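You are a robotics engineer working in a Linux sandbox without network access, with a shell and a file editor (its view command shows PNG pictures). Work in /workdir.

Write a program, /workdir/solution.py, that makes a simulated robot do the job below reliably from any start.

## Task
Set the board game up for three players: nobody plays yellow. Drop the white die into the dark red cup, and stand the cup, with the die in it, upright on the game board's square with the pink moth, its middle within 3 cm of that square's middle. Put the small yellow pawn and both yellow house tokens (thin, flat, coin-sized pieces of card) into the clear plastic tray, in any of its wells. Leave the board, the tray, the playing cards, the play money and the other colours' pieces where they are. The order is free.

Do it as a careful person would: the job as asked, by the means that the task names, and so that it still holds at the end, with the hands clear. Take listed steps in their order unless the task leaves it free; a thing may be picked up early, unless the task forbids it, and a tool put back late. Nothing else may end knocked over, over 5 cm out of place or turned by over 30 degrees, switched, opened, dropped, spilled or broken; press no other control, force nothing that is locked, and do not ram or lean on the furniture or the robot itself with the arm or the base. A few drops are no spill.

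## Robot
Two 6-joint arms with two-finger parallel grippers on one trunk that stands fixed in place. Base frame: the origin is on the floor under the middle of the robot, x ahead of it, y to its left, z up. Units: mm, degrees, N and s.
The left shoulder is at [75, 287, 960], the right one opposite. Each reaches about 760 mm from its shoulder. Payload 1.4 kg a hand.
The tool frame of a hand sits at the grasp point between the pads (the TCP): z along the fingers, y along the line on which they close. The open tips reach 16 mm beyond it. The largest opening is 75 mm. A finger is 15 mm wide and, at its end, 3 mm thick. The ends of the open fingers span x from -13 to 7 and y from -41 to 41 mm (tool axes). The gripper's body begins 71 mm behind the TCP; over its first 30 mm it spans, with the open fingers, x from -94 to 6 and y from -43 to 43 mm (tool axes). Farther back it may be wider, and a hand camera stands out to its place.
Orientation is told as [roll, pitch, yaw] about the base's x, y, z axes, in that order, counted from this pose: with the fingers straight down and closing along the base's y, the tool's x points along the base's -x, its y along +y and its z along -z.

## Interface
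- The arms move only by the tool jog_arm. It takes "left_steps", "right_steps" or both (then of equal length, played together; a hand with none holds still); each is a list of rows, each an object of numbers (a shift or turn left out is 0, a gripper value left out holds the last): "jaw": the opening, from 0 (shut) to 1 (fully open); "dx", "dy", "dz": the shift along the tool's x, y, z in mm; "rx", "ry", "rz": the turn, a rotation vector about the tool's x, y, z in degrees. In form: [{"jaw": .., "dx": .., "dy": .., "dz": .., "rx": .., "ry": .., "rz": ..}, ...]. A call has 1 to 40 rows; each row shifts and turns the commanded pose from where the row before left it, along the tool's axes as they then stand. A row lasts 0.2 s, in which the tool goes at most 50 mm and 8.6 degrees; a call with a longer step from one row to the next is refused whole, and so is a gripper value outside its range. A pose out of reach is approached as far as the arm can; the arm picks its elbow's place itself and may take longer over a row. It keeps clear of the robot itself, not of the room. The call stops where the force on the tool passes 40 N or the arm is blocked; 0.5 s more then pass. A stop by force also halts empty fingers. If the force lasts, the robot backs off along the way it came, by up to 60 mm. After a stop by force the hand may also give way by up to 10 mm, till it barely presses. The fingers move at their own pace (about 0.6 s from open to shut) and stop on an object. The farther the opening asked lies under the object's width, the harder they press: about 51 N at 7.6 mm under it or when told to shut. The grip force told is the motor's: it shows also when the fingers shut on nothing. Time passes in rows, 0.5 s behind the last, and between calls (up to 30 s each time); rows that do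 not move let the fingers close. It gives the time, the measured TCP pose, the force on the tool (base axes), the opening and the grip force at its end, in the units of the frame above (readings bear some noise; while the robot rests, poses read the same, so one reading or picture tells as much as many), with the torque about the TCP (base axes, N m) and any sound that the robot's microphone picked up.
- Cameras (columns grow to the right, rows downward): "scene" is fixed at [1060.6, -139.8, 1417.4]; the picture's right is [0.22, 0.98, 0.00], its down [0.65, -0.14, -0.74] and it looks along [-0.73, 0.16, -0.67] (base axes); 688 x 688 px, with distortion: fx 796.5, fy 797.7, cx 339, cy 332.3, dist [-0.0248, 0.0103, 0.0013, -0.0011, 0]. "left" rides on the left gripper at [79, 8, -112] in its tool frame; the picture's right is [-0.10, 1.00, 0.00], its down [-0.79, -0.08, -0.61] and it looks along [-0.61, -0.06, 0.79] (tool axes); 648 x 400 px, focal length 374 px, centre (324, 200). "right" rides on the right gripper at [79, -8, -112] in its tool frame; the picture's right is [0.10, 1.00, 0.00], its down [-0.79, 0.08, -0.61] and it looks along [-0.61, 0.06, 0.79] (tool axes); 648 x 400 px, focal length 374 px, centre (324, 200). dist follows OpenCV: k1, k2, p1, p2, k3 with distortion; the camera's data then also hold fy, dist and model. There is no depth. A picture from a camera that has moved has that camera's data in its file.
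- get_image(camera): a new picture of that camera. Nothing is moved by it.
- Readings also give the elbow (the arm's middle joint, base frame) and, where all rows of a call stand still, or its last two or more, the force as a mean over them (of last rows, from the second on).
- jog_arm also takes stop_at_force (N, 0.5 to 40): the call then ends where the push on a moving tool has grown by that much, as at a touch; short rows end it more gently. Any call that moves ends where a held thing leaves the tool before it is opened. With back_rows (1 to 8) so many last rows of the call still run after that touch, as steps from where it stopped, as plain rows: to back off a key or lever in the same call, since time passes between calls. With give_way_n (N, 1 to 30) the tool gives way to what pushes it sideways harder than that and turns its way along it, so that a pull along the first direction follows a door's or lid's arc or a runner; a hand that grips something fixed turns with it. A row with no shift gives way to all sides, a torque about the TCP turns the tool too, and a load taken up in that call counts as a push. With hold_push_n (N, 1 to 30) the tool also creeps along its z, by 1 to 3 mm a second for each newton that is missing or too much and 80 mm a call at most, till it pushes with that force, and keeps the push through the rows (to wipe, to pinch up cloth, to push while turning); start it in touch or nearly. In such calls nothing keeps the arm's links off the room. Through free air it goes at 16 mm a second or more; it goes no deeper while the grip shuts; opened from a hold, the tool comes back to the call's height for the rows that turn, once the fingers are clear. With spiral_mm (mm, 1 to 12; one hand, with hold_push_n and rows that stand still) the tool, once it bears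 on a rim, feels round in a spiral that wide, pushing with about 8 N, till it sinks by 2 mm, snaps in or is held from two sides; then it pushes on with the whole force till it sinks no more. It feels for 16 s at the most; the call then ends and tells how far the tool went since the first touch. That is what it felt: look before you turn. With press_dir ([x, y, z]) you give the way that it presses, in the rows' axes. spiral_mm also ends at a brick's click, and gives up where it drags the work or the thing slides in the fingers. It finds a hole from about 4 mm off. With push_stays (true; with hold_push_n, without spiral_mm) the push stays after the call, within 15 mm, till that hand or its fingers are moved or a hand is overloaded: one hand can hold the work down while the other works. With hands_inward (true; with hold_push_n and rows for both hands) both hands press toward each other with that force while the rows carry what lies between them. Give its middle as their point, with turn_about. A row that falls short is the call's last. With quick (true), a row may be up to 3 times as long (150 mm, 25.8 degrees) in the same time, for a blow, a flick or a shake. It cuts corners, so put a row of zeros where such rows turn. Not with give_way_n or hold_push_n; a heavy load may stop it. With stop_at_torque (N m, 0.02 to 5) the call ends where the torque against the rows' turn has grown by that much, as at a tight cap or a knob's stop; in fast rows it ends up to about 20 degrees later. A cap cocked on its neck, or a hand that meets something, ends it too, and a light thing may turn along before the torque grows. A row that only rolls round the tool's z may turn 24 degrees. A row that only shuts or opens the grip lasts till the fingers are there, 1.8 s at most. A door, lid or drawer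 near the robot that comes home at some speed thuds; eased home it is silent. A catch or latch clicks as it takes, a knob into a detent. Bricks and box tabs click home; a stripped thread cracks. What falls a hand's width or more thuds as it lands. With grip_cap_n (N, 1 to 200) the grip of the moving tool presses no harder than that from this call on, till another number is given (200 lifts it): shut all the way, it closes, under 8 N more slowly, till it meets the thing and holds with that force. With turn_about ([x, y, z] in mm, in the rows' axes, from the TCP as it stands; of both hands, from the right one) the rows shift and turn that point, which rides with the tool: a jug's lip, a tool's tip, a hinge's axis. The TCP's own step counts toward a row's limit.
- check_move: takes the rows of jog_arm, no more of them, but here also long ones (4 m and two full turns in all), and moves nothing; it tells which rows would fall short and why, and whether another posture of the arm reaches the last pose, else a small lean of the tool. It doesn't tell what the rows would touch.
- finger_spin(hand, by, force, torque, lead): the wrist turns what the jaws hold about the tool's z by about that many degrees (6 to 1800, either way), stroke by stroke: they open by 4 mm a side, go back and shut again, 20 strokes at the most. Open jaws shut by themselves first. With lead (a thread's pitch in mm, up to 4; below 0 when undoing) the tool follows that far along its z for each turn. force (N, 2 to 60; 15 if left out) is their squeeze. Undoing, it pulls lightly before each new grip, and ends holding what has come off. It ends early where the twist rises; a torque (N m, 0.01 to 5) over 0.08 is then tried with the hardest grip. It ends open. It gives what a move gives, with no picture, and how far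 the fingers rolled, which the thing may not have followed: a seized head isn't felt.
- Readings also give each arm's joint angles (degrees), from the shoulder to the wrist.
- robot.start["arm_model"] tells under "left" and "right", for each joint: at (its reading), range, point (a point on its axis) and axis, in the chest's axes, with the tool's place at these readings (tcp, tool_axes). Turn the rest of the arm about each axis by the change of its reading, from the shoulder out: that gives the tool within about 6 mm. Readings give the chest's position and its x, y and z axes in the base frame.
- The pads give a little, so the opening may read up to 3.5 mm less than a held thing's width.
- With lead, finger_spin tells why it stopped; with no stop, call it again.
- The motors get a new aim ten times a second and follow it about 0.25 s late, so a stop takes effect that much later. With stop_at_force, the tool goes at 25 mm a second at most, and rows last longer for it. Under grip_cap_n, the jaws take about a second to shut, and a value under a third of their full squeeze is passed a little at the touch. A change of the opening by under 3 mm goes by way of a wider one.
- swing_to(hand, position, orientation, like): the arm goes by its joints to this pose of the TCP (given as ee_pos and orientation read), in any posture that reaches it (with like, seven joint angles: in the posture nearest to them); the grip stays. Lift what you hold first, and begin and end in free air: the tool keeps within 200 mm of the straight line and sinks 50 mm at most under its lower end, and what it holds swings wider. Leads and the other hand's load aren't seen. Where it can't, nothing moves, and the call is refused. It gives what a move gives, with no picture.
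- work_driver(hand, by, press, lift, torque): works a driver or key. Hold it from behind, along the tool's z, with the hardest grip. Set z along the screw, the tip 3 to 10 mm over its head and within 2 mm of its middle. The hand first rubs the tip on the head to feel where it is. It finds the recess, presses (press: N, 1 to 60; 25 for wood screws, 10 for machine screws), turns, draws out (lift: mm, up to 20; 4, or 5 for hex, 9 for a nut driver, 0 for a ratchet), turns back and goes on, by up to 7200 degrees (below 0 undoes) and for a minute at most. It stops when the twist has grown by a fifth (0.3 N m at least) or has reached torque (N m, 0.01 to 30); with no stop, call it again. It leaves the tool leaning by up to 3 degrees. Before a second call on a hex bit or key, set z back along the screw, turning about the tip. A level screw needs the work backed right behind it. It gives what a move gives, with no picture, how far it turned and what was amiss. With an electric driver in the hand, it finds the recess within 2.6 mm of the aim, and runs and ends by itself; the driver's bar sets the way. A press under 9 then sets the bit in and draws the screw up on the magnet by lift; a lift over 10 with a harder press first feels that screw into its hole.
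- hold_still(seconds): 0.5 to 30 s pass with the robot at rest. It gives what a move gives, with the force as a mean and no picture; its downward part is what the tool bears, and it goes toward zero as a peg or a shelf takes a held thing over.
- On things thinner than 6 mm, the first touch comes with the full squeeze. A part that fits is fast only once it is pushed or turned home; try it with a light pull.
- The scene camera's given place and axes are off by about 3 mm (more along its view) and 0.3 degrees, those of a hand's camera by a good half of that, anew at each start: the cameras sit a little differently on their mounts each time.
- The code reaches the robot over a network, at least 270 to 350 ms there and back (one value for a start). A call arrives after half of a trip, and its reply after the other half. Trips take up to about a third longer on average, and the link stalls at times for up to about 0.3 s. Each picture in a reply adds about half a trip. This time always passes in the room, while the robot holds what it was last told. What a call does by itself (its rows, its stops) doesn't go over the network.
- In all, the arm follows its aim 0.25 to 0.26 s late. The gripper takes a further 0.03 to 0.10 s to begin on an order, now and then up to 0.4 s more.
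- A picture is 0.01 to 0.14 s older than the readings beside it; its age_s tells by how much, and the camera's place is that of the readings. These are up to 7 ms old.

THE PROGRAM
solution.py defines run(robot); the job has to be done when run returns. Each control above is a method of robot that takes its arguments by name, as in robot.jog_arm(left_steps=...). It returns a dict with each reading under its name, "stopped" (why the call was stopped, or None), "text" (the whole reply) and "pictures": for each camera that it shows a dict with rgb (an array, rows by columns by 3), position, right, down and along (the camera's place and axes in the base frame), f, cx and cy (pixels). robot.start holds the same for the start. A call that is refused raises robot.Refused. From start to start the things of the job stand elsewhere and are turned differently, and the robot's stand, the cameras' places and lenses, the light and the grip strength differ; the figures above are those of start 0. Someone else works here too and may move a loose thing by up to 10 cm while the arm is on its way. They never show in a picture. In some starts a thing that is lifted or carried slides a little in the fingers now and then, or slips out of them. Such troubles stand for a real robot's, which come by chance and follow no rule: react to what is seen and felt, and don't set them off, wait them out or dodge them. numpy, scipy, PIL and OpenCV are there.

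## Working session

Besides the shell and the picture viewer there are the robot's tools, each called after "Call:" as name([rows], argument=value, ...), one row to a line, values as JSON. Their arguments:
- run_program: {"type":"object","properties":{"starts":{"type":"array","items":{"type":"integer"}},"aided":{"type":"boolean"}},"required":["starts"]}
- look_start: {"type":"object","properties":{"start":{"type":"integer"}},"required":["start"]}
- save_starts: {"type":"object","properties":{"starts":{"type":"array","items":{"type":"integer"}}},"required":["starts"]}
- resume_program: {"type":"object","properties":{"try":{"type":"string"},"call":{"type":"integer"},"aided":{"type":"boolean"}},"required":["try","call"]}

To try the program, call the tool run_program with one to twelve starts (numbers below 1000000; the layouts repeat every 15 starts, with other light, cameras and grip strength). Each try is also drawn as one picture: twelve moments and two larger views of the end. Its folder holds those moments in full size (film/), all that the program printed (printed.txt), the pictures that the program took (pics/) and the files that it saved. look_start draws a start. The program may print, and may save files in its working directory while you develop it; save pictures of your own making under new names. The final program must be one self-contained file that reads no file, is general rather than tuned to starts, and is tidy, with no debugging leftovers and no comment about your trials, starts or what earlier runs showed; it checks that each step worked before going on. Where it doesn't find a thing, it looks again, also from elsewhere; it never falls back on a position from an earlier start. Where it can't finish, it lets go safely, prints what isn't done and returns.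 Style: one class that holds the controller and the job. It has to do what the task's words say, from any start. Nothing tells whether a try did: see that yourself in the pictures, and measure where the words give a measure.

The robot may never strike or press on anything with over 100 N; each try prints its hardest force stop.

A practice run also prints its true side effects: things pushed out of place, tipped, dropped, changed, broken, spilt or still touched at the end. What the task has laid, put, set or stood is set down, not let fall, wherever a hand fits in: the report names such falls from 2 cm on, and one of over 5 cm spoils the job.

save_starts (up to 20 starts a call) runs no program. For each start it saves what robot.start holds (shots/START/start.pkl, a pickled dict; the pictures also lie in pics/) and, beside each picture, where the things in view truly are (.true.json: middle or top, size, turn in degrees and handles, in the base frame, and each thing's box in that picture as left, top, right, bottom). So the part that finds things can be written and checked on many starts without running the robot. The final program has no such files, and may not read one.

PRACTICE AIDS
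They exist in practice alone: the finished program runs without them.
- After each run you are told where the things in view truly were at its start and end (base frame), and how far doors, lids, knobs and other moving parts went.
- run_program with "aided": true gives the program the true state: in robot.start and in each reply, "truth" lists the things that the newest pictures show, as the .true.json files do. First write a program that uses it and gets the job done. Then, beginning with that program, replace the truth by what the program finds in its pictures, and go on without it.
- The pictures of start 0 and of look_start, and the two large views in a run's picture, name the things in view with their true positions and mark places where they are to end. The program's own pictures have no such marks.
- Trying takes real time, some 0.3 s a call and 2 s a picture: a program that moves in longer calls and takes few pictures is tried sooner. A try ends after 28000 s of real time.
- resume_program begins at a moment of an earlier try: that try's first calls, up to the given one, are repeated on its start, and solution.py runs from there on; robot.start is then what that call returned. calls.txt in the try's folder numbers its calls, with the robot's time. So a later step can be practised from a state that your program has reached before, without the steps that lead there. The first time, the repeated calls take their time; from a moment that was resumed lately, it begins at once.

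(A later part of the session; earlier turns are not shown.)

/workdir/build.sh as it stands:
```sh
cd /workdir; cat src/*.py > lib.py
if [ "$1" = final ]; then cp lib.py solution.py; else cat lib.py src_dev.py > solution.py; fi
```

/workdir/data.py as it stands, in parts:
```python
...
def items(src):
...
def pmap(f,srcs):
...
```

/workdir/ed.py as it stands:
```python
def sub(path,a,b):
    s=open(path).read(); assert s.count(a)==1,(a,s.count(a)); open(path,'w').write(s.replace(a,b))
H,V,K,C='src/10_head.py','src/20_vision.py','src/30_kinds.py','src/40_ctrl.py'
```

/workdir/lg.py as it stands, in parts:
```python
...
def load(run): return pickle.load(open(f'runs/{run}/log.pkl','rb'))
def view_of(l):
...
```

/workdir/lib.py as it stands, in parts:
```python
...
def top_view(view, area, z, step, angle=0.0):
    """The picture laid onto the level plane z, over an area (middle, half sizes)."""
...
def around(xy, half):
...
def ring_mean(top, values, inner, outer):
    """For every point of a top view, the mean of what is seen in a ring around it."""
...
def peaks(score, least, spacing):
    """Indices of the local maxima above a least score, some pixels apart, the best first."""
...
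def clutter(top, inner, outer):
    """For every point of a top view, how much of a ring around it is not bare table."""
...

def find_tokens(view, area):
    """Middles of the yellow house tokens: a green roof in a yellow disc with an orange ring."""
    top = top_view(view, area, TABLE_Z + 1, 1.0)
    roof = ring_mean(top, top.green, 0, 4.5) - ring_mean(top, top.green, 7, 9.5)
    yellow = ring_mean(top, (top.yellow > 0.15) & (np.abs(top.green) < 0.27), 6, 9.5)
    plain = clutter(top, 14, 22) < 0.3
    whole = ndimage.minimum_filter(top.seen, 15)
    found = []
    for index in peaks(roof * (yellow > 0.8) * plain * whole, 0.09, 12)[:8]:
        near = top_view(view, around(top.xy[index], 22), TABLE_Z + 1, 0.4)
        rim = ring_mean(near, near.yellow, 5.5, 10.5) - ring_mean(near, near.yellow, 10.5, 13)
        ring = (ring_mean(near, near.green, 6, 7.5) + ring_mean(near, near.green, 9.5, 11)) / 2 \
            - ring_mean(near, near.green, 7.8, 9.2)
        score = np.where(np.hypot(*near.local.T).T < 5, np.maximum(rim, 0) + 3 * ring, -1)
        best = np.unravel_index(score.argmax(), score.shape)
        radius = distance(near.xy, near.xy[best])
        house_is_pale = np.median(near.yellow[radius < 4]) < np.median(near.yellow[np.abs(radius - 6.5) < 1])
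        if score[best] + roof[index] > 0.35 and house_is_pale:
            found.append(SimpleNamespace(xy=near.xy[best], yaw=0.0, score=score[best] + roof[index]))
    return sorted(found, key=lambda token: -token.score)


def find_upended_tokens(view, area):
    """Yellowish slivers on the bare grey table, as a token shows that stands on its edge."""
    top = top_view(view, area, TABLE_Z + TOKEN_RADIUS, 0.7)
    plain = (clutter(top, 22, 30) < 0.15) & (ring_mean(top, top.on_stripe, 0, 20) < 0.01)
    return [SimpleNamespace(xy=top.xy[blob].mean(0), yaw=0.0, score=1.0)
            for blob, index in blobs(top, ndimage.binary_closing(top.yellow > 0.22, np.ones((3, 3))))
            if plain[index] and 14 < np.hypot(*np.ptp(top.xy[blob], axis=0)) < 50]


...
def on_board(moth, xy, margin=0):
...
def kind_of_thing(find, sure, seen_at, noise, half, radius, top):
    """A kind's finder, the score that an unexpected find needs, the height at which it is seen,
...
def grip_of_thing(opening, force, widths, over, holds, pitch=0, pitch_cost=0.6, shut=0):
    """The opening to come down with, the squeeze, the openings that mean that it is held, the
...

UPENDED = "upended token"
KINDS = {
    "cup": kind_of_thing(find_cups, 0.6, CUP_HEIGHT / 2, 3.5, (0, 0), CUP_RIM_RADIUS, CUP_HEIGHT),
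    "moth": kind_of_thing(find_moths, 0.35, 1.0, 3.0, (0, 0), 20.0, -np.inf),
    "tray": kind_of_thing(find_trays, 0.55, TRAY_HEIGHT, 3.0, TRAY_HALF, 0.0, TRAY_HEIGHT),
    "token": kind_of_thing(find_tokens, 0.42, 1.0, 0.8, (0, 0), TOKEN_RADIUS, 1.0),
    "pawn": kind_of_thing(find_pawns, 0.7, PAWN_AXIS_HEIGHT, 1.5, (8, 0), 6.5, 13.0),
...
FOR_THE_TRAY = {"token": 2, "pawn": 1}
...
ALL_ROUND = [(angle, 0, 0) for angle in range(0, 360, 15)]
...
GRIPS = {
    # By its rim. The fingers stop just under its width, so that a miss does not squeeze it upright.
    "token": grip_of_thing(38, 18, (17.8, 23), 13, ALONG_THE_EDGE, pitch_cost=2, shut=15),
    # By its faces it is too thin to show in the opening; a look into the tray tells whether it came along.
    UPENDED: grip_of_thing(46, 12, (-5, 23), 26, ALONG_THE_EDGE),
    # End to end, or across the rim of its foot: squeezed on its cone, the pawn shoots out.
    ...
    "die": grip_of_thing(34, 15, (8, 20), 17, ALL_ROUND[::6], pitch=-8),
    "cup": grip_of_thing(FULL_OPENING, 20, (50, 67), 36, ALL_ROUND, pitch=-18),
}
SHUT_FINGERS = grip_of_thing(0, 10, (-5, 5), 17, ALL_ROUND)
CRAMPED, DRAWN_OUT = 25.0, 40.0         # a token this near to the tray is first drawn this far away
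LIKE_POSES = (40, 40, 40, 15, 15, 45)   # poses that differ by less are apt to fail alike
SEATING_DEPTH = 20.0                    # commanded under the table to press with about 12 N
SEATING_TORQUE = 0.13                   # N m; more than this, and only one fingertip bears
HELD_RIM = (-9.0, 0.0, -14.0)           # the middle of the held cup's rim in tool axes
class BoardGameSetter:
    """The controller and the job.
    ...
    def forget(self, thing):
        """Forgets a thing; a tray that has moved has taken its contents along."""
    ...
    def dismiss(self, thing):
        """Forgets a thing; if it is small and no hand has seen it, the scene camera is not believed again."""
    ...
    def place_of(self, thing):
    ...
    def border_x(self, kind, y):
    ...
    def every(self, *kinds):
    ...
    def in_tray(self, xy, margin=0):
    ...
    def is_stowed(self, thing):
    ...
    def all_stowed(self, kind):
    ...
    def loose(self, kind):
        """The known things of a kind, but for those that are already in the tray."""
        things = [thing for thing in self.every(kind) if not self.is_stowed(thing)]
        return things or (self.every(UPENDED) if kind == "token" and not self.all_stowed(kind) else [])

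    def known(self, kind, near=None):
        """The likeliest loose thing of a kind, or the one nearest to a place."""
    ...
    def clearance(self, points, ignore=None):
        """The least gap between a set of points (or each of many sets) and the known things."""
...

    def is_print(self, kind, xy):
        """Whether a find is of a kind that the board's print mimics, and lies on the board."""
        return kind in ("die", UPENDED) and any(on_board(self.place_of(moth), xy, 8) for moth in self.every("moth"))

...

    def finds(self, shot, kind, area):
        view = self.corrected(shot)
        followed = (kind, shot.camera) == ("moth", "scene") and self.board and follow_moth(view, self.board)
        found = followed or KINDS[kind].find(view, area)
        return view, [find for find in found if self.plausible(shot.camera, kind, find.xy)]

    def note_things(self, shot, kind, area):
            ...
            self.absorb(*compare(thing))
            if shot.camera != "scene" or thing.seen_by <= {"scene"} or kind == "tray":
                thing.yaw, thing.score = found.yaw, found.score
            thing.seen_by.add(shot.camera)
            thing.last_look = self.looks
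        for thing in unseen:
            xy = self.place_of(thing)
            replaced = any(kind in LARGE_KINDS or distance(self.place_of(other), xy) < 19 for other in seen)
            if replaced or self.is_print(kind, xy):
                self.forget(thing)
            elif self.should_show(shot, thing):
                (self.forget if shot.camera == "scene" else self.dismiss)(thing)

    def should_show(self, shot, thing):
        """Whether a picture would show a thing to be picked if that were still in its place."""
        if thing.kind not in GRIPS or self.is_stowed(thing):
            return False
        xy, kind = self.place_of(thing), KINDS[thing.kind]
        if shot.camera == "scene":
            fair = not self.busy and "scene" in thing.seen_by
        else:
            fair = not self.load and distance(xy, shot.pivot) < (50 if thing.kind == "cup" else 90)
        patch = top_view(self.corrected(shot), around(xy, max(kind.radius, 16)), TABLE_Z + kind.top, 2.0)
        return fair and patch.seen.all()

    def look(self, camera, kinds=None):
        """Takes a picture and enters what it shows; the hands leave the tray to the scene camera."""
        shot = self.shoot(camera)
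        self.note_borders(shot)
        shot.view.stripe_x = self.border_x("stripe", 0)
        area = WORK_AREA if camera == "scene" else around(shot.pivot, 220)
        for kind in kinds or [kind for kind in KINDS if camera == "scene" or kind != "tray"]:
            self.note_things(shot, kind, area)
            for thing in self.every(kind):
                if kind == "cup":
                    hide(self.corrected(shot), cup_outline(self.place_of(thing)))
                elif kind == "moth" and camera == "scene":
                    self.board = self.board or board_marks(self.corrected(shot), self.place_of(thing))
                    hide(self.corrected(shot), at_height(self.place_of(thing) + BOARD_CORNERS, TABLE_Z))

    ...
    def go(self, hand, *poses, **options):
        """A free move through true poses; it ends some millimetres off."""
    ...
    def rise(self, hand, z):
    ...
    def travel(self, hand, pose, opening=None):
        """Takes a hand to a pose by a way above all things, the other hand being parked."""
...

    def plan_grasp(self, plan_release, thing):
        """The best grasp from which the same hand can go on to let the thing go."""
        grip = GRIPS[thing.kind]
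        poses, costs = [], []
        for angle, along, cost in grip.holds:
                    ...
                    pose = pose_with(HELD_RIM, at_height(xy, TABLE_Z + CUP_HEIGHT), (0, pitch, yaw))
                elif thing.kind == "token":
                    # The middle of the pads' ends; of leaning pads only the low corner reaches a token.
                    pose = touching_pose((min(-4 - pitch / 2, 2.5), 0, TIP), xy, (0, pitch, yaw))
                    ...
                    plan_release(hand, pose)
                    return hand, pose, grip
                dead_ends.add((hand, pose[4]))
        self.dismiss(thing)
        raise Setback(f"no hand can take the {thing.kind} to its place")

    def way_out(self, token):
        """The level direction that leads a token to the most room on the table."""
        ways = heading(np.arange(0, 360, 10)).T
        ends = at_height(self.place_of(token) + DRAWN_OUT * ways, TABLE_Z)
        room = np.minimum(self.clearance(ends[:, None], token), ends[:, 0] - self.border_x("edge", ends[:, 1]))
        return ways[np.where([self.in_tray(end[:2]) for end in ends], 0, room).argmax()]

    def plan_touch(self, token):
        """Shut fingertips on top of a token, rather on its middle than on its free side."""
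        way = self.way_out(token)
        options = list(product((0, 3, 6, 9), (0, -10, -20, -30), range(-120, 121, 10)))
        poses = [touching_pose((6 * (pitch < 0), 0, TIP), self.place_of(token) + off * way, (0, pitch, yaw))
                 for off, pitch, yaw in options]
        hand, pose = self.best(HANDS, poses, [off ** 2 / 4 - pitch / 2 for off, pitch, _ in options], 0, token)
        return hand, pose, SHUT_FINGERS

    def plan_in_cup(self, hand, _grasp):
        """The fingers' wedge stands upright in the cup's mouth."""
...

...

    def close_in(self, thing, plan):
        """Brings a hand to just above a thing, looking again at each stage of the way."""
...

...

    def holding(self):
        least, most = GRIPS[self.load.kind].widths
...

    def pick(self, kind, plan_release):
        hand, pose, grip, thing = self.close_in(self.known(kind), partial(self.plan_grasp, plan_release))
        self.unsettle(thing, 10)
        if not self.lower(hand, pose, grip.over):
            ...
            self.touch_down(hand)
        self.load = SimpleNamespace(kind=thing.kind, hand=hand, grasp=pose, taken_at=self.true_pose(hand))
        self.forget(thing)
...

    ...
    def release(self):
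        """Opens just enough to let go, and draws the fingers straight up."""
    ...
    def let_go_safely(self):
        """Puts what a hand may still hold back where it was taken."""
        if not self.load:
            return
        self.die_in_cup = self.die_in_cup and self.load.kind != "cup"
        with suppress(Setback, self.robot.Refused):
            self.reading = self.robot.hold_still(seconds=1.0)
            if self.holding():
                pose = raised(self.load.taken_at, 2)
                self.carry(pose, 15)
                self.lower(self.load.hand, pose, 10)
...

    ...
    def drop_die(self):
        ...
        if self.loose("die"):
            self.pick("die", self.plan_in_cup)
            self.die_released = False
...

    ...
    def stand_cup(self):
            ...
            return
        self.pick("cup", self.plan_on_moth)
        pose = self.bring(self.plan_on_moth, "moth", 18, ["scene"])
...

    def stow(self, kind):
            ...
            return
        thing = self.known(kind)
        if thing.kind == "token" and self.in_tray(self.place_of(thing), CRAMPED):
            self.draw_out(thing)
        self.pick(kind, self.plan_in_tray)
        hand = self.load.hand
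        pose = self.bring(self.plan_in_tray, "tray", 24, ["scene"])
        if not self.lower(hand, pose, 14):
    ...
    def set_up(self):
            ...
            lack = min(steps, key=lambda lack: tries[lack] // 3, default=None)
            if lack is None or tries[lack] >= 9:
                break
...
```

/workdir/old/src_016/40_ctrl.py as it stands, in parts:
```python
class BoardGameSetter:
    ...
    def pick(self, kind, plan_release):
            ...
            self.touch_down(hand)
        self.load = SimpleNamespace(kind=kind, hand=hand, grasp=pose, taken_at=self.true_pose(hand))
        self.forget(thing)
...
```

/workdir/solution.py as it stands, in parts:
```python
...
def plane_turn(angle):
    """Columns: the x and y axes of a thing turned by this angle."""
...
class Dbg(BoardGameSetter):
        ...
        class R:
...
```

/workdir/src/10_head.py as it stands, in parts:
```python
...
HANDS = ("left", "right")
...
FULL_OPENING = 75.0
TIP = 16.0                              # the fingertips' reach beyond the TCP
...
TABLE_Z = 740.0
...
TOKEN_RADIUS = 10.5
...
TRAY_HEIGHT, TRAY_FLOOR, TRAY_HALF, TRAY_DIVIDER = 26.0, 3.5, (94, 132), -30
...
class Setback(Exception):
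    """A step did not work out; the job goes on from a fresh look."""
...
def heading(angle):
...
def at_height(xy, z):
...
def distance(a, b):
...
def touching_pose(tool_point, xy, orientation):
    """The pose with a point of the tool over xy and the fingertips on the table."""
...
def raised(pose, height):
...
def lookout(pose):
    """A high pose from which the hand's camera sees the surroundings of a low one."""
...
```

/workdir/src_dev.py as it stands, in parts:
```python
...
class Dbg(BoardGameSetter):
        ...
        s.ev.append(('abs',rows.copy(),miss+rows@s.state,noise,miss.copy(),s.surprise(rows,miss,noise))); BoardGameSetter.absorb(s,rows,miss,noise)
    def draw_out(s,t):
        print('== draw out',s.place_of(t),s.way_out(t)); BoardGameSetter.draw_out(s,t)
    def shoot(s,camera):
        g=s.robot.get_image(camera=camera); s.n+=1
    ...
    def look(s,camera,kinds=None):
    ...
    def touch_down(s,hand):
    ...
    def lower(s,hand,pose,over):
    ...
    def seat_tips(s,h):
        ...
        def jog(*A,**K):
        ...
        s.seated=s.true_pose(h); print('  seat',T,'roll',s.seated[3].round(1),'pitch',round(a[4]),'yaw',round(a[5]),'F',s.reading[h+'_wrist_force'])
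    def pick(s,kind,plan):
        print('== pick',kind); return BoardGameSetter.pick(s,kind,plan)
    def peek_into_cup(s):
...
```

View /workdir/v/m.png

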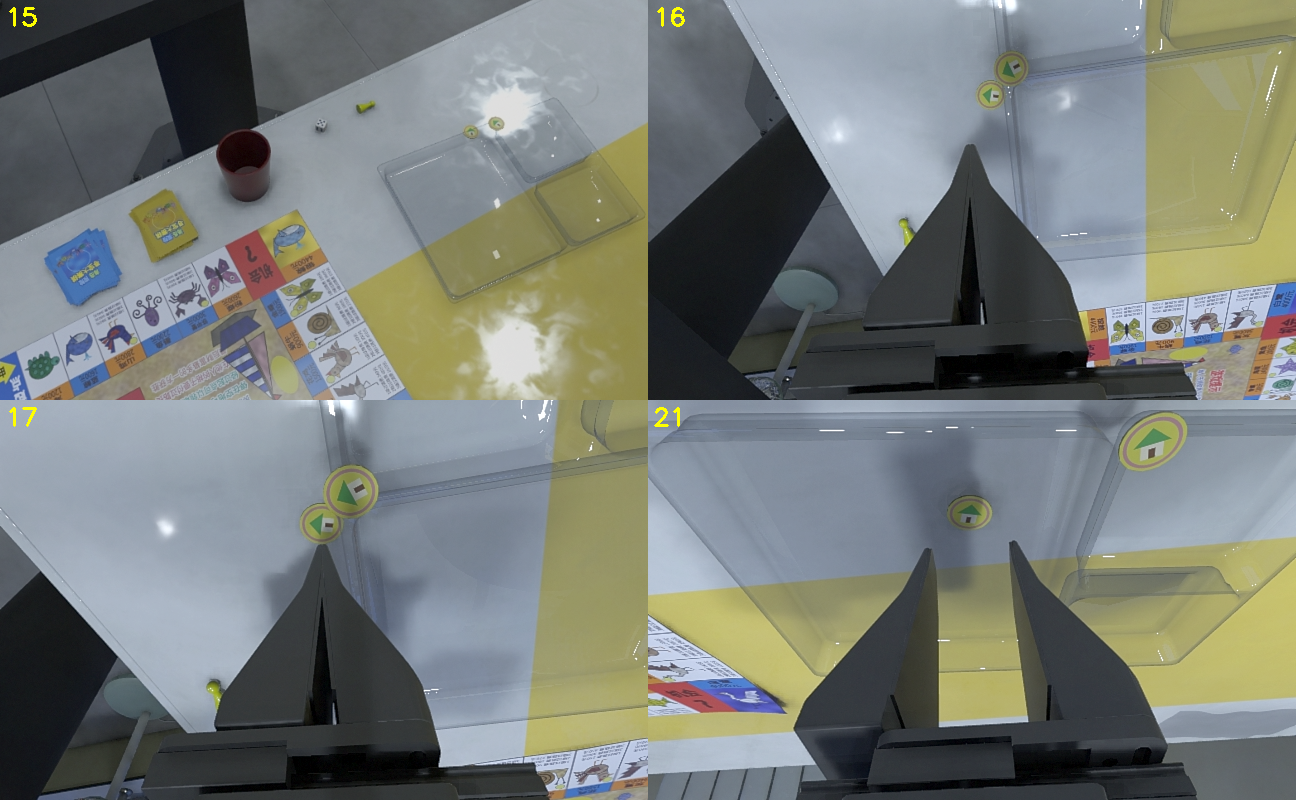

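```bash
cd /workdir && python - <<'E'
from ed import *
a=open(V).read(); i=a.index('def find_tokens('); j=a.index('def find_upended_tokens(')
a=a[:i]+'''def find_tokens(view, area, z=TABLE_Z + 1):
    """Middles of the yellow house tokens: a green roof in a yellow disc with an orange ring."""
    top = top_view(view, area, z, 1.0)
    roof = ring_mean(top, top.green, 0, 4.5) - ring_mean(top, top.green, 7, 9.5)
    yellow = ring_mean(top, (top.yellow > 0.15) & (np.abs(top.green) < 0.27), 6, 9.5)
    plain = clutter(top, 14, 22) < 0.3
    whole = ndimage.minimum_filter(top.seen, 15)
    found = []
    for index in peaks(roof * (yellow > 0.8) * plain * whole, 0.09, 12)[:8]:
        xy, score, house_is_pale = fit_token(view, top.xy[index], z)
        if score + roof[index] > 0.35 and house_is_pale:
            found.append(SimpleNamespace(xy=xy, yaw=0.0, score=score + roof[index]))
    return sorted(found, key=lambda token: -token.score)


def fit_token(view, xy, z):
    """Fits a token's rim and ring around a point: its middle, the fit, and whether the house is pale."""
    top = top_view(view, around(xy, 22), z, 0.4)
    rim = ring_mean(top, top.yellow, 5.5, 10.5) - ring_mean(top, top.yellow, 10.5, 13)
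    ring = (ring_mean(top, top.green, 6, 7.5) + ring_mean(top, top.green, 9.5, 11)) / 2 \\
        - ring_mean(top, top.green, 7.8, 9.2)
    score = np.where(distance(top.xy, xy) < 5, np.maximum(rim, 0) + 3 * ring, -1)
    best = np.unravel_index(score.argmax(), score.shape)
    radius = distance(top.xy, top.xy[best])
    house_is_pale = np.median(top.yellow[radius < 4]) < np.median(top.yellow[np.abs(radius - 6.5) < 1])
    return top.xy[best], score[best], house_is_pale


def find_perched_tokens(view, area):
    """Tokens whose size in the picture tells that they lie as high as the top of the tray's walls."""
    z = TABLE_Z + TRAY_HEIGHT + 1

    def fit(token, lower):
        ray = at_height(token.xy, z) - view.place
        return fit_token(view, token.xy - lower * ray[:2] / ray[2], z - lower)[1]

    return [token for token in find_tokens(view, area, z)
            if max(fit(token, -5), fit(token, 0)) > max(fit(token, lower) for lower in (12, 18, 25)) + 0.1]


'''+a[j:]
open(V,'w').write(a)

sub(K,'UPENDED = "upended token"\n','PERCHED, UPENDED = "token on the tray\'s wall", "upended token"\n')
sub(K,'''    "token": kind_of_thing(''','''    PERCHED: kind_of_thing(find_perched_tokens, 0.6, TRAY_HEIGHT + 1, 1.5, (0, 0), TOKEN_RADIUS, TRAY_HEIGHT + 1),
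    "token": kind_of_thing(''')
sub(K,'''    "cup": grip_of_thing(FULL_OPENING, 20, (50, 67), 36, ALL_ROUND, pitch=-18),
}
SHUT_FINGERS = grip_of_thing(0, 10, (-5, 5), 17, ALL_ROUND)
CRAMPED, DRAWN_OUT = 25.0, 40.0         # a token this near to the tray is first drawn this far away
''','''    "cup": grip_of_thing(FULL_OPENING, 20, (50, 67), 36, ALL_ROUND, pitch=-18),
}
SHUT_FINGERS = SimpleNamespace(opening=0, over=17)
CRAMPED = 30.0                          # a token nearer to the tray than this leaves the open fingers no room
SLIDES = {"token": 40.0, PERCHED: 22.0}  # how far it is slid then: away from the tray, or into a well
SLIDING_LAG = 16.0                      # how far a hand trails its command while it slides something
''')

sub(C,'''        return things or (self.every(UPENDED) if kind == "token" and not self.all_stowed(kind) else [])
''','''        if kind == "token" and not self.all_stowed(kind):
            return self.every(PERCHED) or things or self.every(UPENDED)
        return things
''')
a=open(C).read(); i=a.index('    def is_print('); j=a.index('    def finds(')
a=a[:i]+'''    def is_mimicked(self, kind, xy):
        """Whether a find lies where the board's print, or a token seen at a wrong height, would look like it."""
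        if kind == "token":
            return any(distance(self.place_of(token), xy) < 35 for token in self.every(PERCHED))
        return kind in ("die", UPENDED) and any(on_board(self.place_of(moth), xy, 8) for moth in self.every("moth"))

    def plausible(self, camera, kind, xy):
        """Whether a find lies on the table and is neither a known mirage nor something else."""
        others = [mirage for mirage in self.mirages if camera == "scene" and mirage.kind == kind]
        if kind == PERCHED:
            return self.in_tray(xy, 10)
        if (kind == UPENDED or (kind, camera) == ("die", "scene")) and self.in_tray(xy, 10):
            return False
        if kind == UPENDED:
            others += self.every(*FOR_THE_TRAY)
        return xy[0] > self.border_x("edge", xy[1]) - 10 and not self.is_mimicked(kind, xy) and all(
            distance(self.place_of(other), xy) > (25 if kind == UPENDED else 12) for other in others)

'''+a[j:]
open(C,'w').write(a)
sub(C,'replaced or self.is_print(kind, xy)','replaced or self.is_mimicked(kind, xy)')
sub(C,'''        if thing.kind not in GRIPS or self.is_stowed(thing):''','''        if thing.kind in ("moth", "tray") or self.is_stowed(thing):''')
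sub(C,'''        """Takes a picture and enters what it shows; the hands leave the tray to the scene camera."""''',
 '''        """Takes a picture and enters what it shows; the tray is left to the scene camera, heights to the hands."""''')
sub(C,'''[kind for kind in KINDS if camera == "scene" or kind != "tray"]''','''[kind for kind in KINDS if kind != (PERCHED if camera == "scene" else "tray")]''')

sub(C,'''    def plan_grasp(self, plan_release, thing):
        """The best grasp from which the same hand can go on to let the thing go."""
''','''    def needs_sliding(self, thing):
        return thing.kind in SLIDES and self.in_tray(self.place_of(thing), CRAMPED)

    def plan_approach(self, thing, plan_release):
        """Hand and pose for getting at a thing; if there are none, the thing has to be found anew."""
        try:
            return self.plan_touch(thing) if self.needs_sliding(thing) else self.plan_grasp(thing, plan_release)
        except Setback:
            self.dismiss(thing)
            raise

    def plan_grasp(self, thing, plan_release):
        """The best grasp from which the same hand can go on to let the thing go."""
''')
sub(C,'''                    return hand, pose, grip
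                dead_ends.add((hand, pose[4]))
        self.dismiss(thing)
''','''                    return hand, pose
                dead_ends.add((hand, pose[4]))
''')
a=open(C).read(); i=a.index('    def way_out('); j=a.index('    def plan_in_cup(')
a=a[:i]+'''    def way_out(self, token):
        """The direction in which a token finds the most room: in a well if it is perched, else on the table."""
        ways = heading(np.arange(0, 360, 10)).T
        ends = at_height(self.place_of(token) + SLIDES[token.kind] * ways, TABLE_Z)
        room = np.minimum(self.clearance(ends[:, None], token), ends[:, 0] - self.border_x("edge", ends[:, 1]))
        return ways[np.argmax(room * [self.in_tray(end[:2]) == (token.kind == PERCHED) for end in ends])]

    def plan_touch(self, token):
        """Shut fingertips on top of a token: on its middle if they fit there, else toward its free side."""
        place, way = self.place_of(token), self.way_out(token)
        options = list(product((0, 3, 6, 9), (0, -10, -20, -30), range(-120, 121, 10)))
        poses = [touching_pose((6 * (pitch < 0), 0, TIP), place + off * way, (0, pitch, yaw))
                 for off, pitch, yaw in options]
        poses = raised(np.array(poses), KINDS[token.kind].top + 0.5)
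        return self.best(HANDS, poses, [off ** 2 / 4 - pitch / 2 for off, pitch, _ in options], 0, token)

'''+a[j:]
i=a.index('    def close_in('); j=a.index('    def holding(')
a=a[:i]+'''    def close_in(self, kind, plan_release):
        """Brings a hand to just above a thing of a kind, looking again at each stage of the way."""
        thing = self.known(kind)
        for _ in range(4):
            hand, pose = self.plan_approach(thing, plan_release)
            for close in (False, True):
                self.approach = hand, pose
                grip = SHUT_FINGERS if self.needs_sliding(thing) else GRIPS[thing.kind]
                self.travel(hand, raised(pose, grip.over + 16) if close else lookout(pose), grip.opening)
                self.look(hand)
                thing, aimed = self.known(kind, self.place_of(thing)), pose
                new_hand, pose = self.plan_approach(thing, plan_release)
                if new_hand != hand or distance(pose, aimed) > 40:
                    break
            else:
                ready = thing.last_look == self.looks and self.needs_sliding(thing) == (grip is SHUT_FINGERS)
                if ready and np.linalg.norm((pose - aimed)[:3]) < 12 and np.abs(pose - aimed)[3:].max() < 16:
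                    return hand, pose, thing
        raise Setback(f"the {thing.kind} does not show from close by")

    def slide(self, hand, pose, token):
        """Draws a token along under the shut fingertips, and looks where it has got to."""
        stroke = (SLIDES[token.kind] + SLIDING_LAG) * self.way_out(token)
        self.forget(token)
        if not self.lower(hand, pose, SHUT_FINGERS.over):
            raise Setback("the fingers did not get down onto the token")
        self.touch_down(hand)
        self.jog(hand, [self.command[hand] + np.pad(stroke, (0, 4))], stride=4)
        self.rise(hand, TABLE_Z + 80)
        self.look(hand)

'''+a[j:]
open(C,'w').write(a)
sub(C,'''    def pick(self, kind, plan_release):
        hand, pose, grip, thing = self.close_in(self.known(kind), partial(self.plan_grasp, plan_release))
''','''    def pick(self, hand, pose, thing):
        kind, grip = thing.kind, GRIPS[thing.kind]
''')
sub(C,'''SimpleNamespace(kind=thing.kind, hand=hand, grasp=pose''','''SimpleNamespace(kind=kind, hand=hand, grasp=pose''')
sub(C,'''        if thing.kind == "token":
            self.seat_tips(hand)''','''        if kind == "token":
            self.seat_tips(hand)''')
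sub(C,'''self.pick("die", self.plan_in_cup)''','''self.pick(*self.close_in("die", self.plan_in_cup))''')
sub(C,'''self.pick("cup", self.plan_on_moth)''','''self.pick(*self.close_in("cup", self.plan_on_moth))''')
sub(C,'''        thing = self.known(kind)
        if thing.kind == "token" and self.in_tray(self.place_of(thing), CRAMPED):
            self.draw_out(thing)
        self.pick(kind, self.plan_in_tray)
        hand = self.load.hand
''','''        hand, pose, thing = self.close_in(kind, self.plan_in_tray)
        if self.needs_sliding(thing):
            self.slide(hand, pose, thing)
            return
        self.pick(hand, pose, thing)
''')
sub(C,'''        """Puts what a hand may still hold back where it was taken."""
        if not self.load:
            return
''','''        """Puts what a hand may still hold back where it was taken, and looks around from there."""
        if not self.load:
            return
''')
sub(C,'''        with suppress(Setback, self.robot.Refused):
            self.release()

''','''        with suppress(Setback, self.robot.Refused):
            self.release()
            self.look(self.busy)

''')
sub(C,'tries[lack] >= 9','tries[lack] >= 12')
D='src_dev.py'
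sub(D,'''    def draw_out(s,t):
        print('== draw out',s.place_of(t),s.way_out(t)); BoardGameSetter.draw_out(s,t)
''','''    def slide(s,h,p,t):
        print('== slide',t.kind,s.place_of(t),s.way_out(t)); BoardGameSetter.slide(s,h,p,t)
''')
sub(D,'''    def pick(s,kind,plan):
        print('== pick',kind); return BoardGameSetter.pick(s,kind,plan)''','''    def close_in(s,kind,plan):
        print('== pick',kind); return BoardGameSetter.close_in(s,kind,plan)''')
E
sh build.sh; export OMP_NUM_THREADS=1 OPENBLAS_NUM_THREADS=1; cat > t21.py <<'E'
from data import *
def one(run):
    L=load(run); out=[]
    for i,l in enumerate(L[:36],1):
        if l['cam']=='scene': continue
        v=view_of(l); m=dict(L[1]['things']).get('moth'); v.stripe_x=m[0]+84.5
        out+=[(run,i,t.xy.round(1),round(float(t.score),2)) for t in find_perched_tokens(v,around(v.place+v.axes[:,2]*130,220))]
    return out
for r in pmap(one,[os.path.basename(r) for r in sorted(glob.glob('runs/032_*')+glob.glob('runs/031_*')+glob.glob('runs/029_start11[1-9]')+glob.glob('runs/027*'))]): print(r)
E
time python t21.py
```

```text
('031_start126', 7, array([394.5,  86.4]), 0.94)
('032_start9', 16, array([492.1, 218.2]), 1.16)
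('032_start9', 17, array([491.6, 217.1]), 1.3)
('032_start9', 18, array([490.6, 219.3]), 0.93)
('032_start9', 21, array([493.2, 219.5]), 1.21)
real	1m20.759s
user	2m25.743s
sys	0m10.210s
```

```bash
cd /workdir && python - <<'E'
from ed import *
sub(C,'''        stroke = (SLIDES[token.kind] + SLIDING_LAG) * self.way_out(token)
        self.forget(token)
''','''        stroke = (SLIDES[token.kind] + SLIDING_LAG) * self.way_out(token)
''')
sub(C,'''stride=4)
        self.rise(hand, TABLE_Z + 80)''','''stride=4)
        self.forget(token)
        self.rise(hand, TABLE_Z + 80)''')
E
cat > exp10.py <<'E'

class Exp(Dbg):
    k=0
    def open_steps(s):
        return {k:v for k,v in BoardGameSetter.open_steps(s).items() if 'token' in k}
    def release(s):
        s.k+=1; Dbg.release(s)
    def plan_in_tray(s,hand,g):
        if s.k>=2: return Dbg.plan_in_tray(s,hand,g)
        tray=s.known('tray'); R=plane_turn(tray.yaw); c=s.place_of(tray)
        walls=[(x,y) for x in (-88,88) for y in (-90,20,70)]+[(x,y) for y in (-126,126) for x in (-50,50)]
        div=[(x,-30) for x in (-55,55)]+[(0,-90)] if int(s.robot.start['left_ee_pos'][0])%2 else [(-87,-30),(87,-30),(0,-125)]
        spots=c+np.array(walls if s.k==0 else div)@R.T
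        xy=min(spots,key=lambda p:p[0]+0.3*abs(p[1]-170))
        ps=[raised(touching_pose((-4,0,TIP),xy,(0,p,0)),TRAY_HEIGHT+3) for p in (0,-6,-12,-20)]
        if not hasattr(s,'said') or s.said!=s.k: s.said=s.k; print('  perch at',xy,(xy-c)@R)
        return s.best([hand],ps,[0,3,6,10],30)[1]
Dbg=Exp
E
sh build.sh && cat exp10.py >> solution.py
```

```text
(no output)
```

Call:
run_program(starts=[9,3,7,12], aided=true)

```text
start 9: the program crashed; ended at 49 s after 24 calls; force stops 0; side effects: none; picture: runs/033_start9/film.png
truly, at the start (base frame, mm): die middle [373.0, 34.0, 746.0], turned 127.0 degrees; dice cup middle [400.0, -86.0, 778.0], turned 66.0 degrees; pink moth square top [495.0, -169.0, 741.0], turned -90.0 degrees; yellow pawn middle [375.0, 103.0, 745.0], turned -90.0 degrees; clear game tray middle [568.0, 180.0, 753.0], turned 175.0 degrees; yellow house token middle [394.0, 333.0, 740.0], turned 99.0 degrees; yellow house token middle [401.0, 214.0, 740.0], turned 69.0 degrees; yellow-backed silver whale card middle [403.0, -197.0, 746.0]; yellow-backed golden moth card middle [400.0, -197.0, 744.0]; yellow-backed white egret card middle [403.0, -197.0, 745.0]; yellow-backed night moth card middle [399.0, -197.0, 743.0]; yellow-backed red crane card middle [402.0, -198.0, 745.0]; yellow-backed sand crab card middle [397.0, -199.0, 742.0]; yellow-backed purple crab card middle [393.0, -199.0, 740.0]; yellow-backed turtle card middle [395.0, -201.0, 741.0]; yellow-backed speckled hen card middle [401.0, -200.0, 744.0]
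truly, at the end (base frame, mm): die middle [373.0, 34.0, 746.0], turned 127.0 degrees; dice cup middle [400.0, -86.0, 778.0], turned 66.0 degrees; pink moth square top [495.0, -169.0, 741.0], turned -90.0 degrees; yellow pawn middle [375.0, 103.0, 745.0], turned -90.0 degrees; clear game tray middle [568.0, 180.0, 753.0], turned 175.0 degrees; yellow house token middle [394.0, 333.0, 740.0], turned 99.0 degrees; yellow house token middle [497.0, 168.0, 744.0], turned 102.0 degrees; blue-backed golden carp card middle [404.0, -302.0, 746.0]; blue-backed squid card middle [400.0, -307.0, 741.0]; blue-backed pink moth card middle [399.0, -297.0, 740.0]; blue-backed golden pheasant card middle [407.0, -303.0, 745.0]; blue-backed yellow fish card middle [403.0, -309.0, 742.0]; blue-backed red beetle card middle [405.0, -307.0, 743.0]; blue-backed blue whale card middle [402.0, -293.0, 741.0]; blue-backed green carp card middle [407.0, -298.0, 745.0]; blue-backed brown snail card middle [407.0, -306.0, 744.0]
STOP stopped in row 4 (left hand): the held thing left the tool; the commanded pose is now the measured one
Setback: a move ended early: stopped in row 4 (left hand): the held thing left the tool; the commanded pose is now the measured one.

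Traceback (most recent call last):
  File "solution.py", line 1372, in set_up
    steps[lack]()
    ~~~~~~~~~~~^^
  File "solution.py", line 1339, in stow
    if not self.lower(hand, pose, 14):
           ~~~~~~~~~~^^^^^^^^^^^^^^^^
  File "solution.py", line 1424, in lower
    r=BoardGameSetter.lower(s,hand,pose,over); print('  lower',hand,pose,'miss',s.true_pose(hand)-pose,'lag',s.read_pose(hand)-s.command[hand],r); return r
  File "solution.py", line 1015, in lower
    self.steer(hand, pose, stride=5)
    ~~~~~~~~~~^^^^^^^^^^^^^^^^^^^^^^
  File "solution.py", line 987, in steer
    self.jog(hand, [self.command[hand] + pose - self.true_pose(hand)], stride=stride)
    ~~~~~~~~^^^^^^^^^^^^^^^^^^^^^^^^^^^^^^^^^^^^^^^^^^^^^^^^^^^^^^^^^^^^^^^^^^^^^^^^^
  File "solution.py", line 978, in jog
    raise Setback(f"a move ended early: {trouble}")
<run_path>.Setback: a move ended early: stopped in row 4 (left hand): the held thing left the tool; the commanded pose is now the measured one

During handling of the above exception, another exception occurred:

Traceback (most recent call last):
  File "solution.py", line 1452, in run
    with contextlib.redirect_stdout(out): s.set_up()
                                          ~~~~~~~~^^
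  File "solution.py", line 1376, in set_up
    self.let_go_safely()
    ~~~~~~~~~~~~~~~~~~^^
  File "solution.py", line 1260, in let_go_safely
    self.release()
    ~~~~~~~~~~~~^^
  File "solution.py", line 1462, in release
    s.k+=1; Dbg.release(s)
            ~~~~~~~~~~~^^^
  File "solution.py", line 1462, in release
    s.k+=1; Dbg.release(s)
            ~~~~~~~~~~~^^^
  File "solution.py", line 1462, in release
    s.k+=1; Dbg.release(s)
            ~~~~~~~~~~~^^^
RecursionError: maximum recursion depth exceeded

start 3: the program crashed; ended at 49 s after 23 calls; force stops 0; side effects: yellow token is still touched; picture: runs/033_start3/film.png
truly, at the start (base frame, mm): die middle [383.0, -22.0, 746.0], turned 19.0 degrees; dice cup middle [365.0, -142.0, 778.0], turned 155.0 degrees; pink moth square top [495.0, -219.0, 741.0], turned -90.0 degrees; yellow pawn middle [375.0, 53.0, 745.0], turned -90.0 degrees; clear game tray middle [562.0, 87.0, 753.0], turned -1.0 degrees; yellow house token middle [406.0, 180.0, 740.0], turned -148.0 degrees; yellow house token middle [400.0, 359.0, 740.0], turned -128.0 degrees; yellow-backed silver whale card middle [403.0, -247.0, 746.0]; yellow-backed golden moth card middle [400.0, -247.0, 744.0]; yellow-backed night moth card middle [399.0, -247.0, 743.0]; yellow-backed red crane card middle [402.0, -248.0, 745.0]; yellow-backed sand crab card middle [397.0, -249.0, 742.0]; yellow-backed purple crab card middle [393.0, -249.0, 740.0]; yellow-backed turtle card middle [395.0, -251.0, 741.0]; yellow-backed speckled hen card middle [401.0, -250.0, 744.0]; yellow-backed starfish card middle [406.0, -253.0, 742.0]
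truly, at the end (base frame, mm): die middle [383.0, -22.0, 746.0], turned 19.0 degrees; dice cup middle [365.0, -142.0, 778.0], turned 155.0 degrees; pink moth square top [495.0, -219.0, 741.0], turned -90.0 degrees; yellow pawn middle [375.0, 53.0, 745.0], turned -90.0 degrees; clear game tray middle [562.0, 87.0, 753.0], turned -1.0 degrees; yellow house token middle [477.0, 160.0, 771.0], turned -134.0 degrees; yellow house token middle [400.0, 359.0, 740.0], turned -128.0 degrees; blue-backed golden carp card middle [404.0, -352.0, 746.0]; blue-backed pink moth card middle [399.0, -347.0, 740.0]; blue-backed blue whale card middle [402.0, -343.0, 741.0]; blue-backed squid card middle [400.0, -357.0, 741.0]; blue-backed golden pheasant card middle [407.0, -353.0, 745.0]; blue-backed green snail card middle [405.0, -342.0, 742.0]; blue-backed green carp card middle [407.0, -348.0, 745.0]; blue-backed grey heron card middle [407.0, -344.0, 744.0]; yellow-backed turtle card middle [395.0, -251.0, 741.0]

Traceback (most recent call last):
  File "solution.py", line 1452, in run
    with contextlib.redirect_stdout(out): s.set_up()
                                          ~~~~~~~~^^
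  File "solution.py", line 1372, in set_up
    steps[lack]()
    ~~~~~~~~~~~^^
  File "solution.py", line 1342, in stow
    self.release()
    ~~~~~~~~~~~~^^
  File "solution.py", line 1462, in release
    s.k+=1; Dbg.release(s)
            ~~~~~~~~~~~^^^
  File "solution.py", line 1462, in release
    s.k+=1; Dbg.release(s)
            ~~~~~~~~~~~^^^
  File "solution.py", line 1462, in release
    s.k+=1; Dbg.release(s)
            ~~~~~~~~~~~^^^
RecursionError: maximum recursion depth exceeded

start 7: the program crashed; ended at 56 s after 24 calls; force stops 0; side effects: yellow token is still touched; game tray is still touched; picture: runs/033_start7/film.png
truly, at the start (base frame, mm): die middle [453.0, 99.0, 746.0], turned -94.0 degrees; dice cup middle [415.0, -90.0, 778.0], turned -43.0 degrees; pink moth square top [545.0, -169.0, 741.0], turned -90.0 degrees; yellow pawn middle [425.0, 103.0, 745.0], turned -90.0 degrees; clear game tray middle [618.0, 191.0, 753.0], turned -176.0 degrees; yellow house token middle [466.0, 62.0, 740.0], turned -41.0 degrees; yellow house token middle [389.0, 428.0, 740.0], turned -169.0 degrees; yellow-backed purple crab card middle [443.0, -199.0, 740.0]; yellow-backed golden moth card middle [450.0, -197.0, 744.0]; yellow-backed night moth card middle [449.0, -197.0, 743.0]; yellow-backed sand crab card middle [447.0, -199.0, 742.0]; yellow-backed silver whale card middle [453.0, -197.0, 746.0]; yellow-backed turtle card middle [445.0, -201.0, 741.0]; yellow-backed white egret card middle [453.0, -197.0, 745.0]; yellow-backed red crane card middle [452.0, -198.0, 745.0]; yellow-backed speckled hen card middle [451.0, -200.0, 744.0]
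truly, at the end (base frame, mm): die middle [453.0, 99.0, 746.0], turned -94.0 degrees; dice cup middle [415.0, -90.0, 778.0], turned -43.0 degrees; pink moth square top [545.0, -169.0, 741.0], turned -90.0 degrees; yellow pawn middle [425.0, 103.0, 745.0], turned -90.0 degrees; clear game tray middle [618.0, 191.0, 753.0], turned -176.0 degrees; yellow house token middle [531.0, 160.0, 768.0], turned 76.0 degrees; yellow house token middle [389.0, 428.0, 740.0], turned -169.0 degrees; blue-backed golden carp card middle [454.0, -302.0, 746.0]; blue-backed squid card middle [450.0, -307.0, 741.0]; blue-backed pink moth card middle [449.0, -297.0, 740.0]; blue-backed yellow fish card middle [453.0, -309.0, 742.0]; blue-backed golden pheasant card middle [457.0, -303.0, 745.0]; blue-backed blue whale card middle [452.0, -293.0, 741.0]; blue-backed red beetle card middle [455.0, -307.0, 743.0]; blue-backed green carp card middle [457.0, -298.0, 745.0]; blue-backed brown snail card middle [457.0, -306.0, 744.0]

Traceback (most recent call last):
  File "solution.py", line 1452, in run
    with contextlib.redirect_stdout(out): s.set_up()
                                          ~~~~~~~~^^
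  File "solution.py", line 1372, in set_up
    steps[lack]()
    ~~~~~~~~~~~^^
  File "solution.py", line 1342, in stow
    self.release()
    ~~~~~~~~~~~~^^
  File "solution.py", line 1462, in release
    s.k+=1; Dbg.release(s)
            ~~~~~~~~~~~^^^
  File "solution.py", line 1462, in release
    s.k+=1; Dbg.release(s)
            ~~~~~~~~~~~^^^
  File "solution.py", line 1462, in release
    s.k+=1; Dbg.release(s)
            ~~~~~~~~~~~^^^
RecursionError: maximum recursion depth exceeded

start 12: the program crashed; ended at 48 s after 23 calls; force stops 0; side effects: yellow token is still touched; picture: runs/033_start12/film.png
truly, at the start (base frame, mm): die middle [447.0, -50.0, 746.0], turned -154.0 degrees; dice cup middle [433.0, -162.0, 778.0], turned 83.0 degrees; pink moth square top [545.0, -219.0, 741.0], turned -90.0 degrees; yellow pawn middle [425.0, 53.0, 745.0], turned -90.0 degrees; clear game tray middle [570.0, 60.0, 753.0], turned 0.0 degrees; yellow house token middle [388.0, 150.0, 740.0], turned 129.0 degrees; yellow house token middle [390.0, 294.0, 740.0], turned -71.0 degrees; yellow-backed golden moth card middle [450.0, -247.0, 744.0]; yellow-backed silver whale card middle [453.0, -247.0, 746.0]; yellow-backed night moth card middle [449.0, -247.0, 743.0]; yellow-backed white egret card middle [453.0, -247.0, 745.0]; yellow-backed sand crab card middle [447.0, -249.0, 742.0]; yellow-backed purple crab card middle [443.0, -249.0, 740.0]; yellow-backed red crane card middle [452.0, -248.0, 745.0]; yellow-backed turtle card middle [445.0, -251.0, 741.0]; yellow-backed speckled hen card middle [451.0, -250.0, 744.0]
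truly, at the end (base frame, mm): die middle [447.0, -50.0, 746.0], turned -154.0 degrees; dice cup middle [433.0, -162.0, 778.0], turned 83.0 degrees; pink moth square top [545.0, -219.0, 741.0], turned -90.0 degrees; yellow pawn middle [425.0, 53.0, 745.0], turned -90.0 degrees; clear game tray middle [570.0, 60.0, 753.0], turned 0.0 degrees; yellow house token middle [489.0, 133.0, 774.0], turned 134.0 degrees; yellow house token middle [390.0, 294.0, 740.0], turned -71.0 degrees; blue-backed golden carp card middle [454.0, -352.0, 746.0]; blue-backed blue whale card middle [452.0, -343.0, 741.0]; blue-backed squid card middle [450.0, -357.0, 741.0]; yellow-backed purple crab card middle [443.0, -249.0, 740.0]; yellow-backed turtle card middle [445.0, -251.0, 741.0]; blue-backed golden pheasant card middle [457.0, -353.0, 745.0]; blue-backed green snail card middle [455.0, -342.0, 742.0]; blue-backed green carp card middle [457.0, -348.0, 745.0]; blue-backed yellow fish card middle [453.0, -359.0, 742.0]

Traceback (most recent call last):
  File "solution.py", line 1452, in run
    with contextlib.redirect_stdout(out): s.set_up()
                                          ~~~~~~~~^^
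  File "solution.py", line 1372, in set_up
    steps[lack]()
    ~~~~~~~~~~~^^
  File "solution.py", line 1342, in stow
    self.release()
    ~~~~~~~~~~~~^^
  File "solution.py", line 1462, in release
    s.k+=1; Dbg.release(s)
            ~~~~~~~~~~~^^^
  File "solution.py", line 1462, in release
    s.k+=1; Dbg.release(s)
            ~~~~~~~~~~~^^^
  File "solution.py", line 1462, in release
    s.k+=1; Dbg.release(s)
            ~~~~~~~~~~~^^^
RecursionError: maximum recursion depth exceeded
```

```bash
cd /workdir && sed -i 's/Dbg.release(s)/super().release()/; s/Dbg.plan_in_tray(s,hand,g)/super().plan_in_tray(hand,g)/' exp10.py && sh build.sh && cat exp10.py >> solution.py
```

```text
(no output)
```

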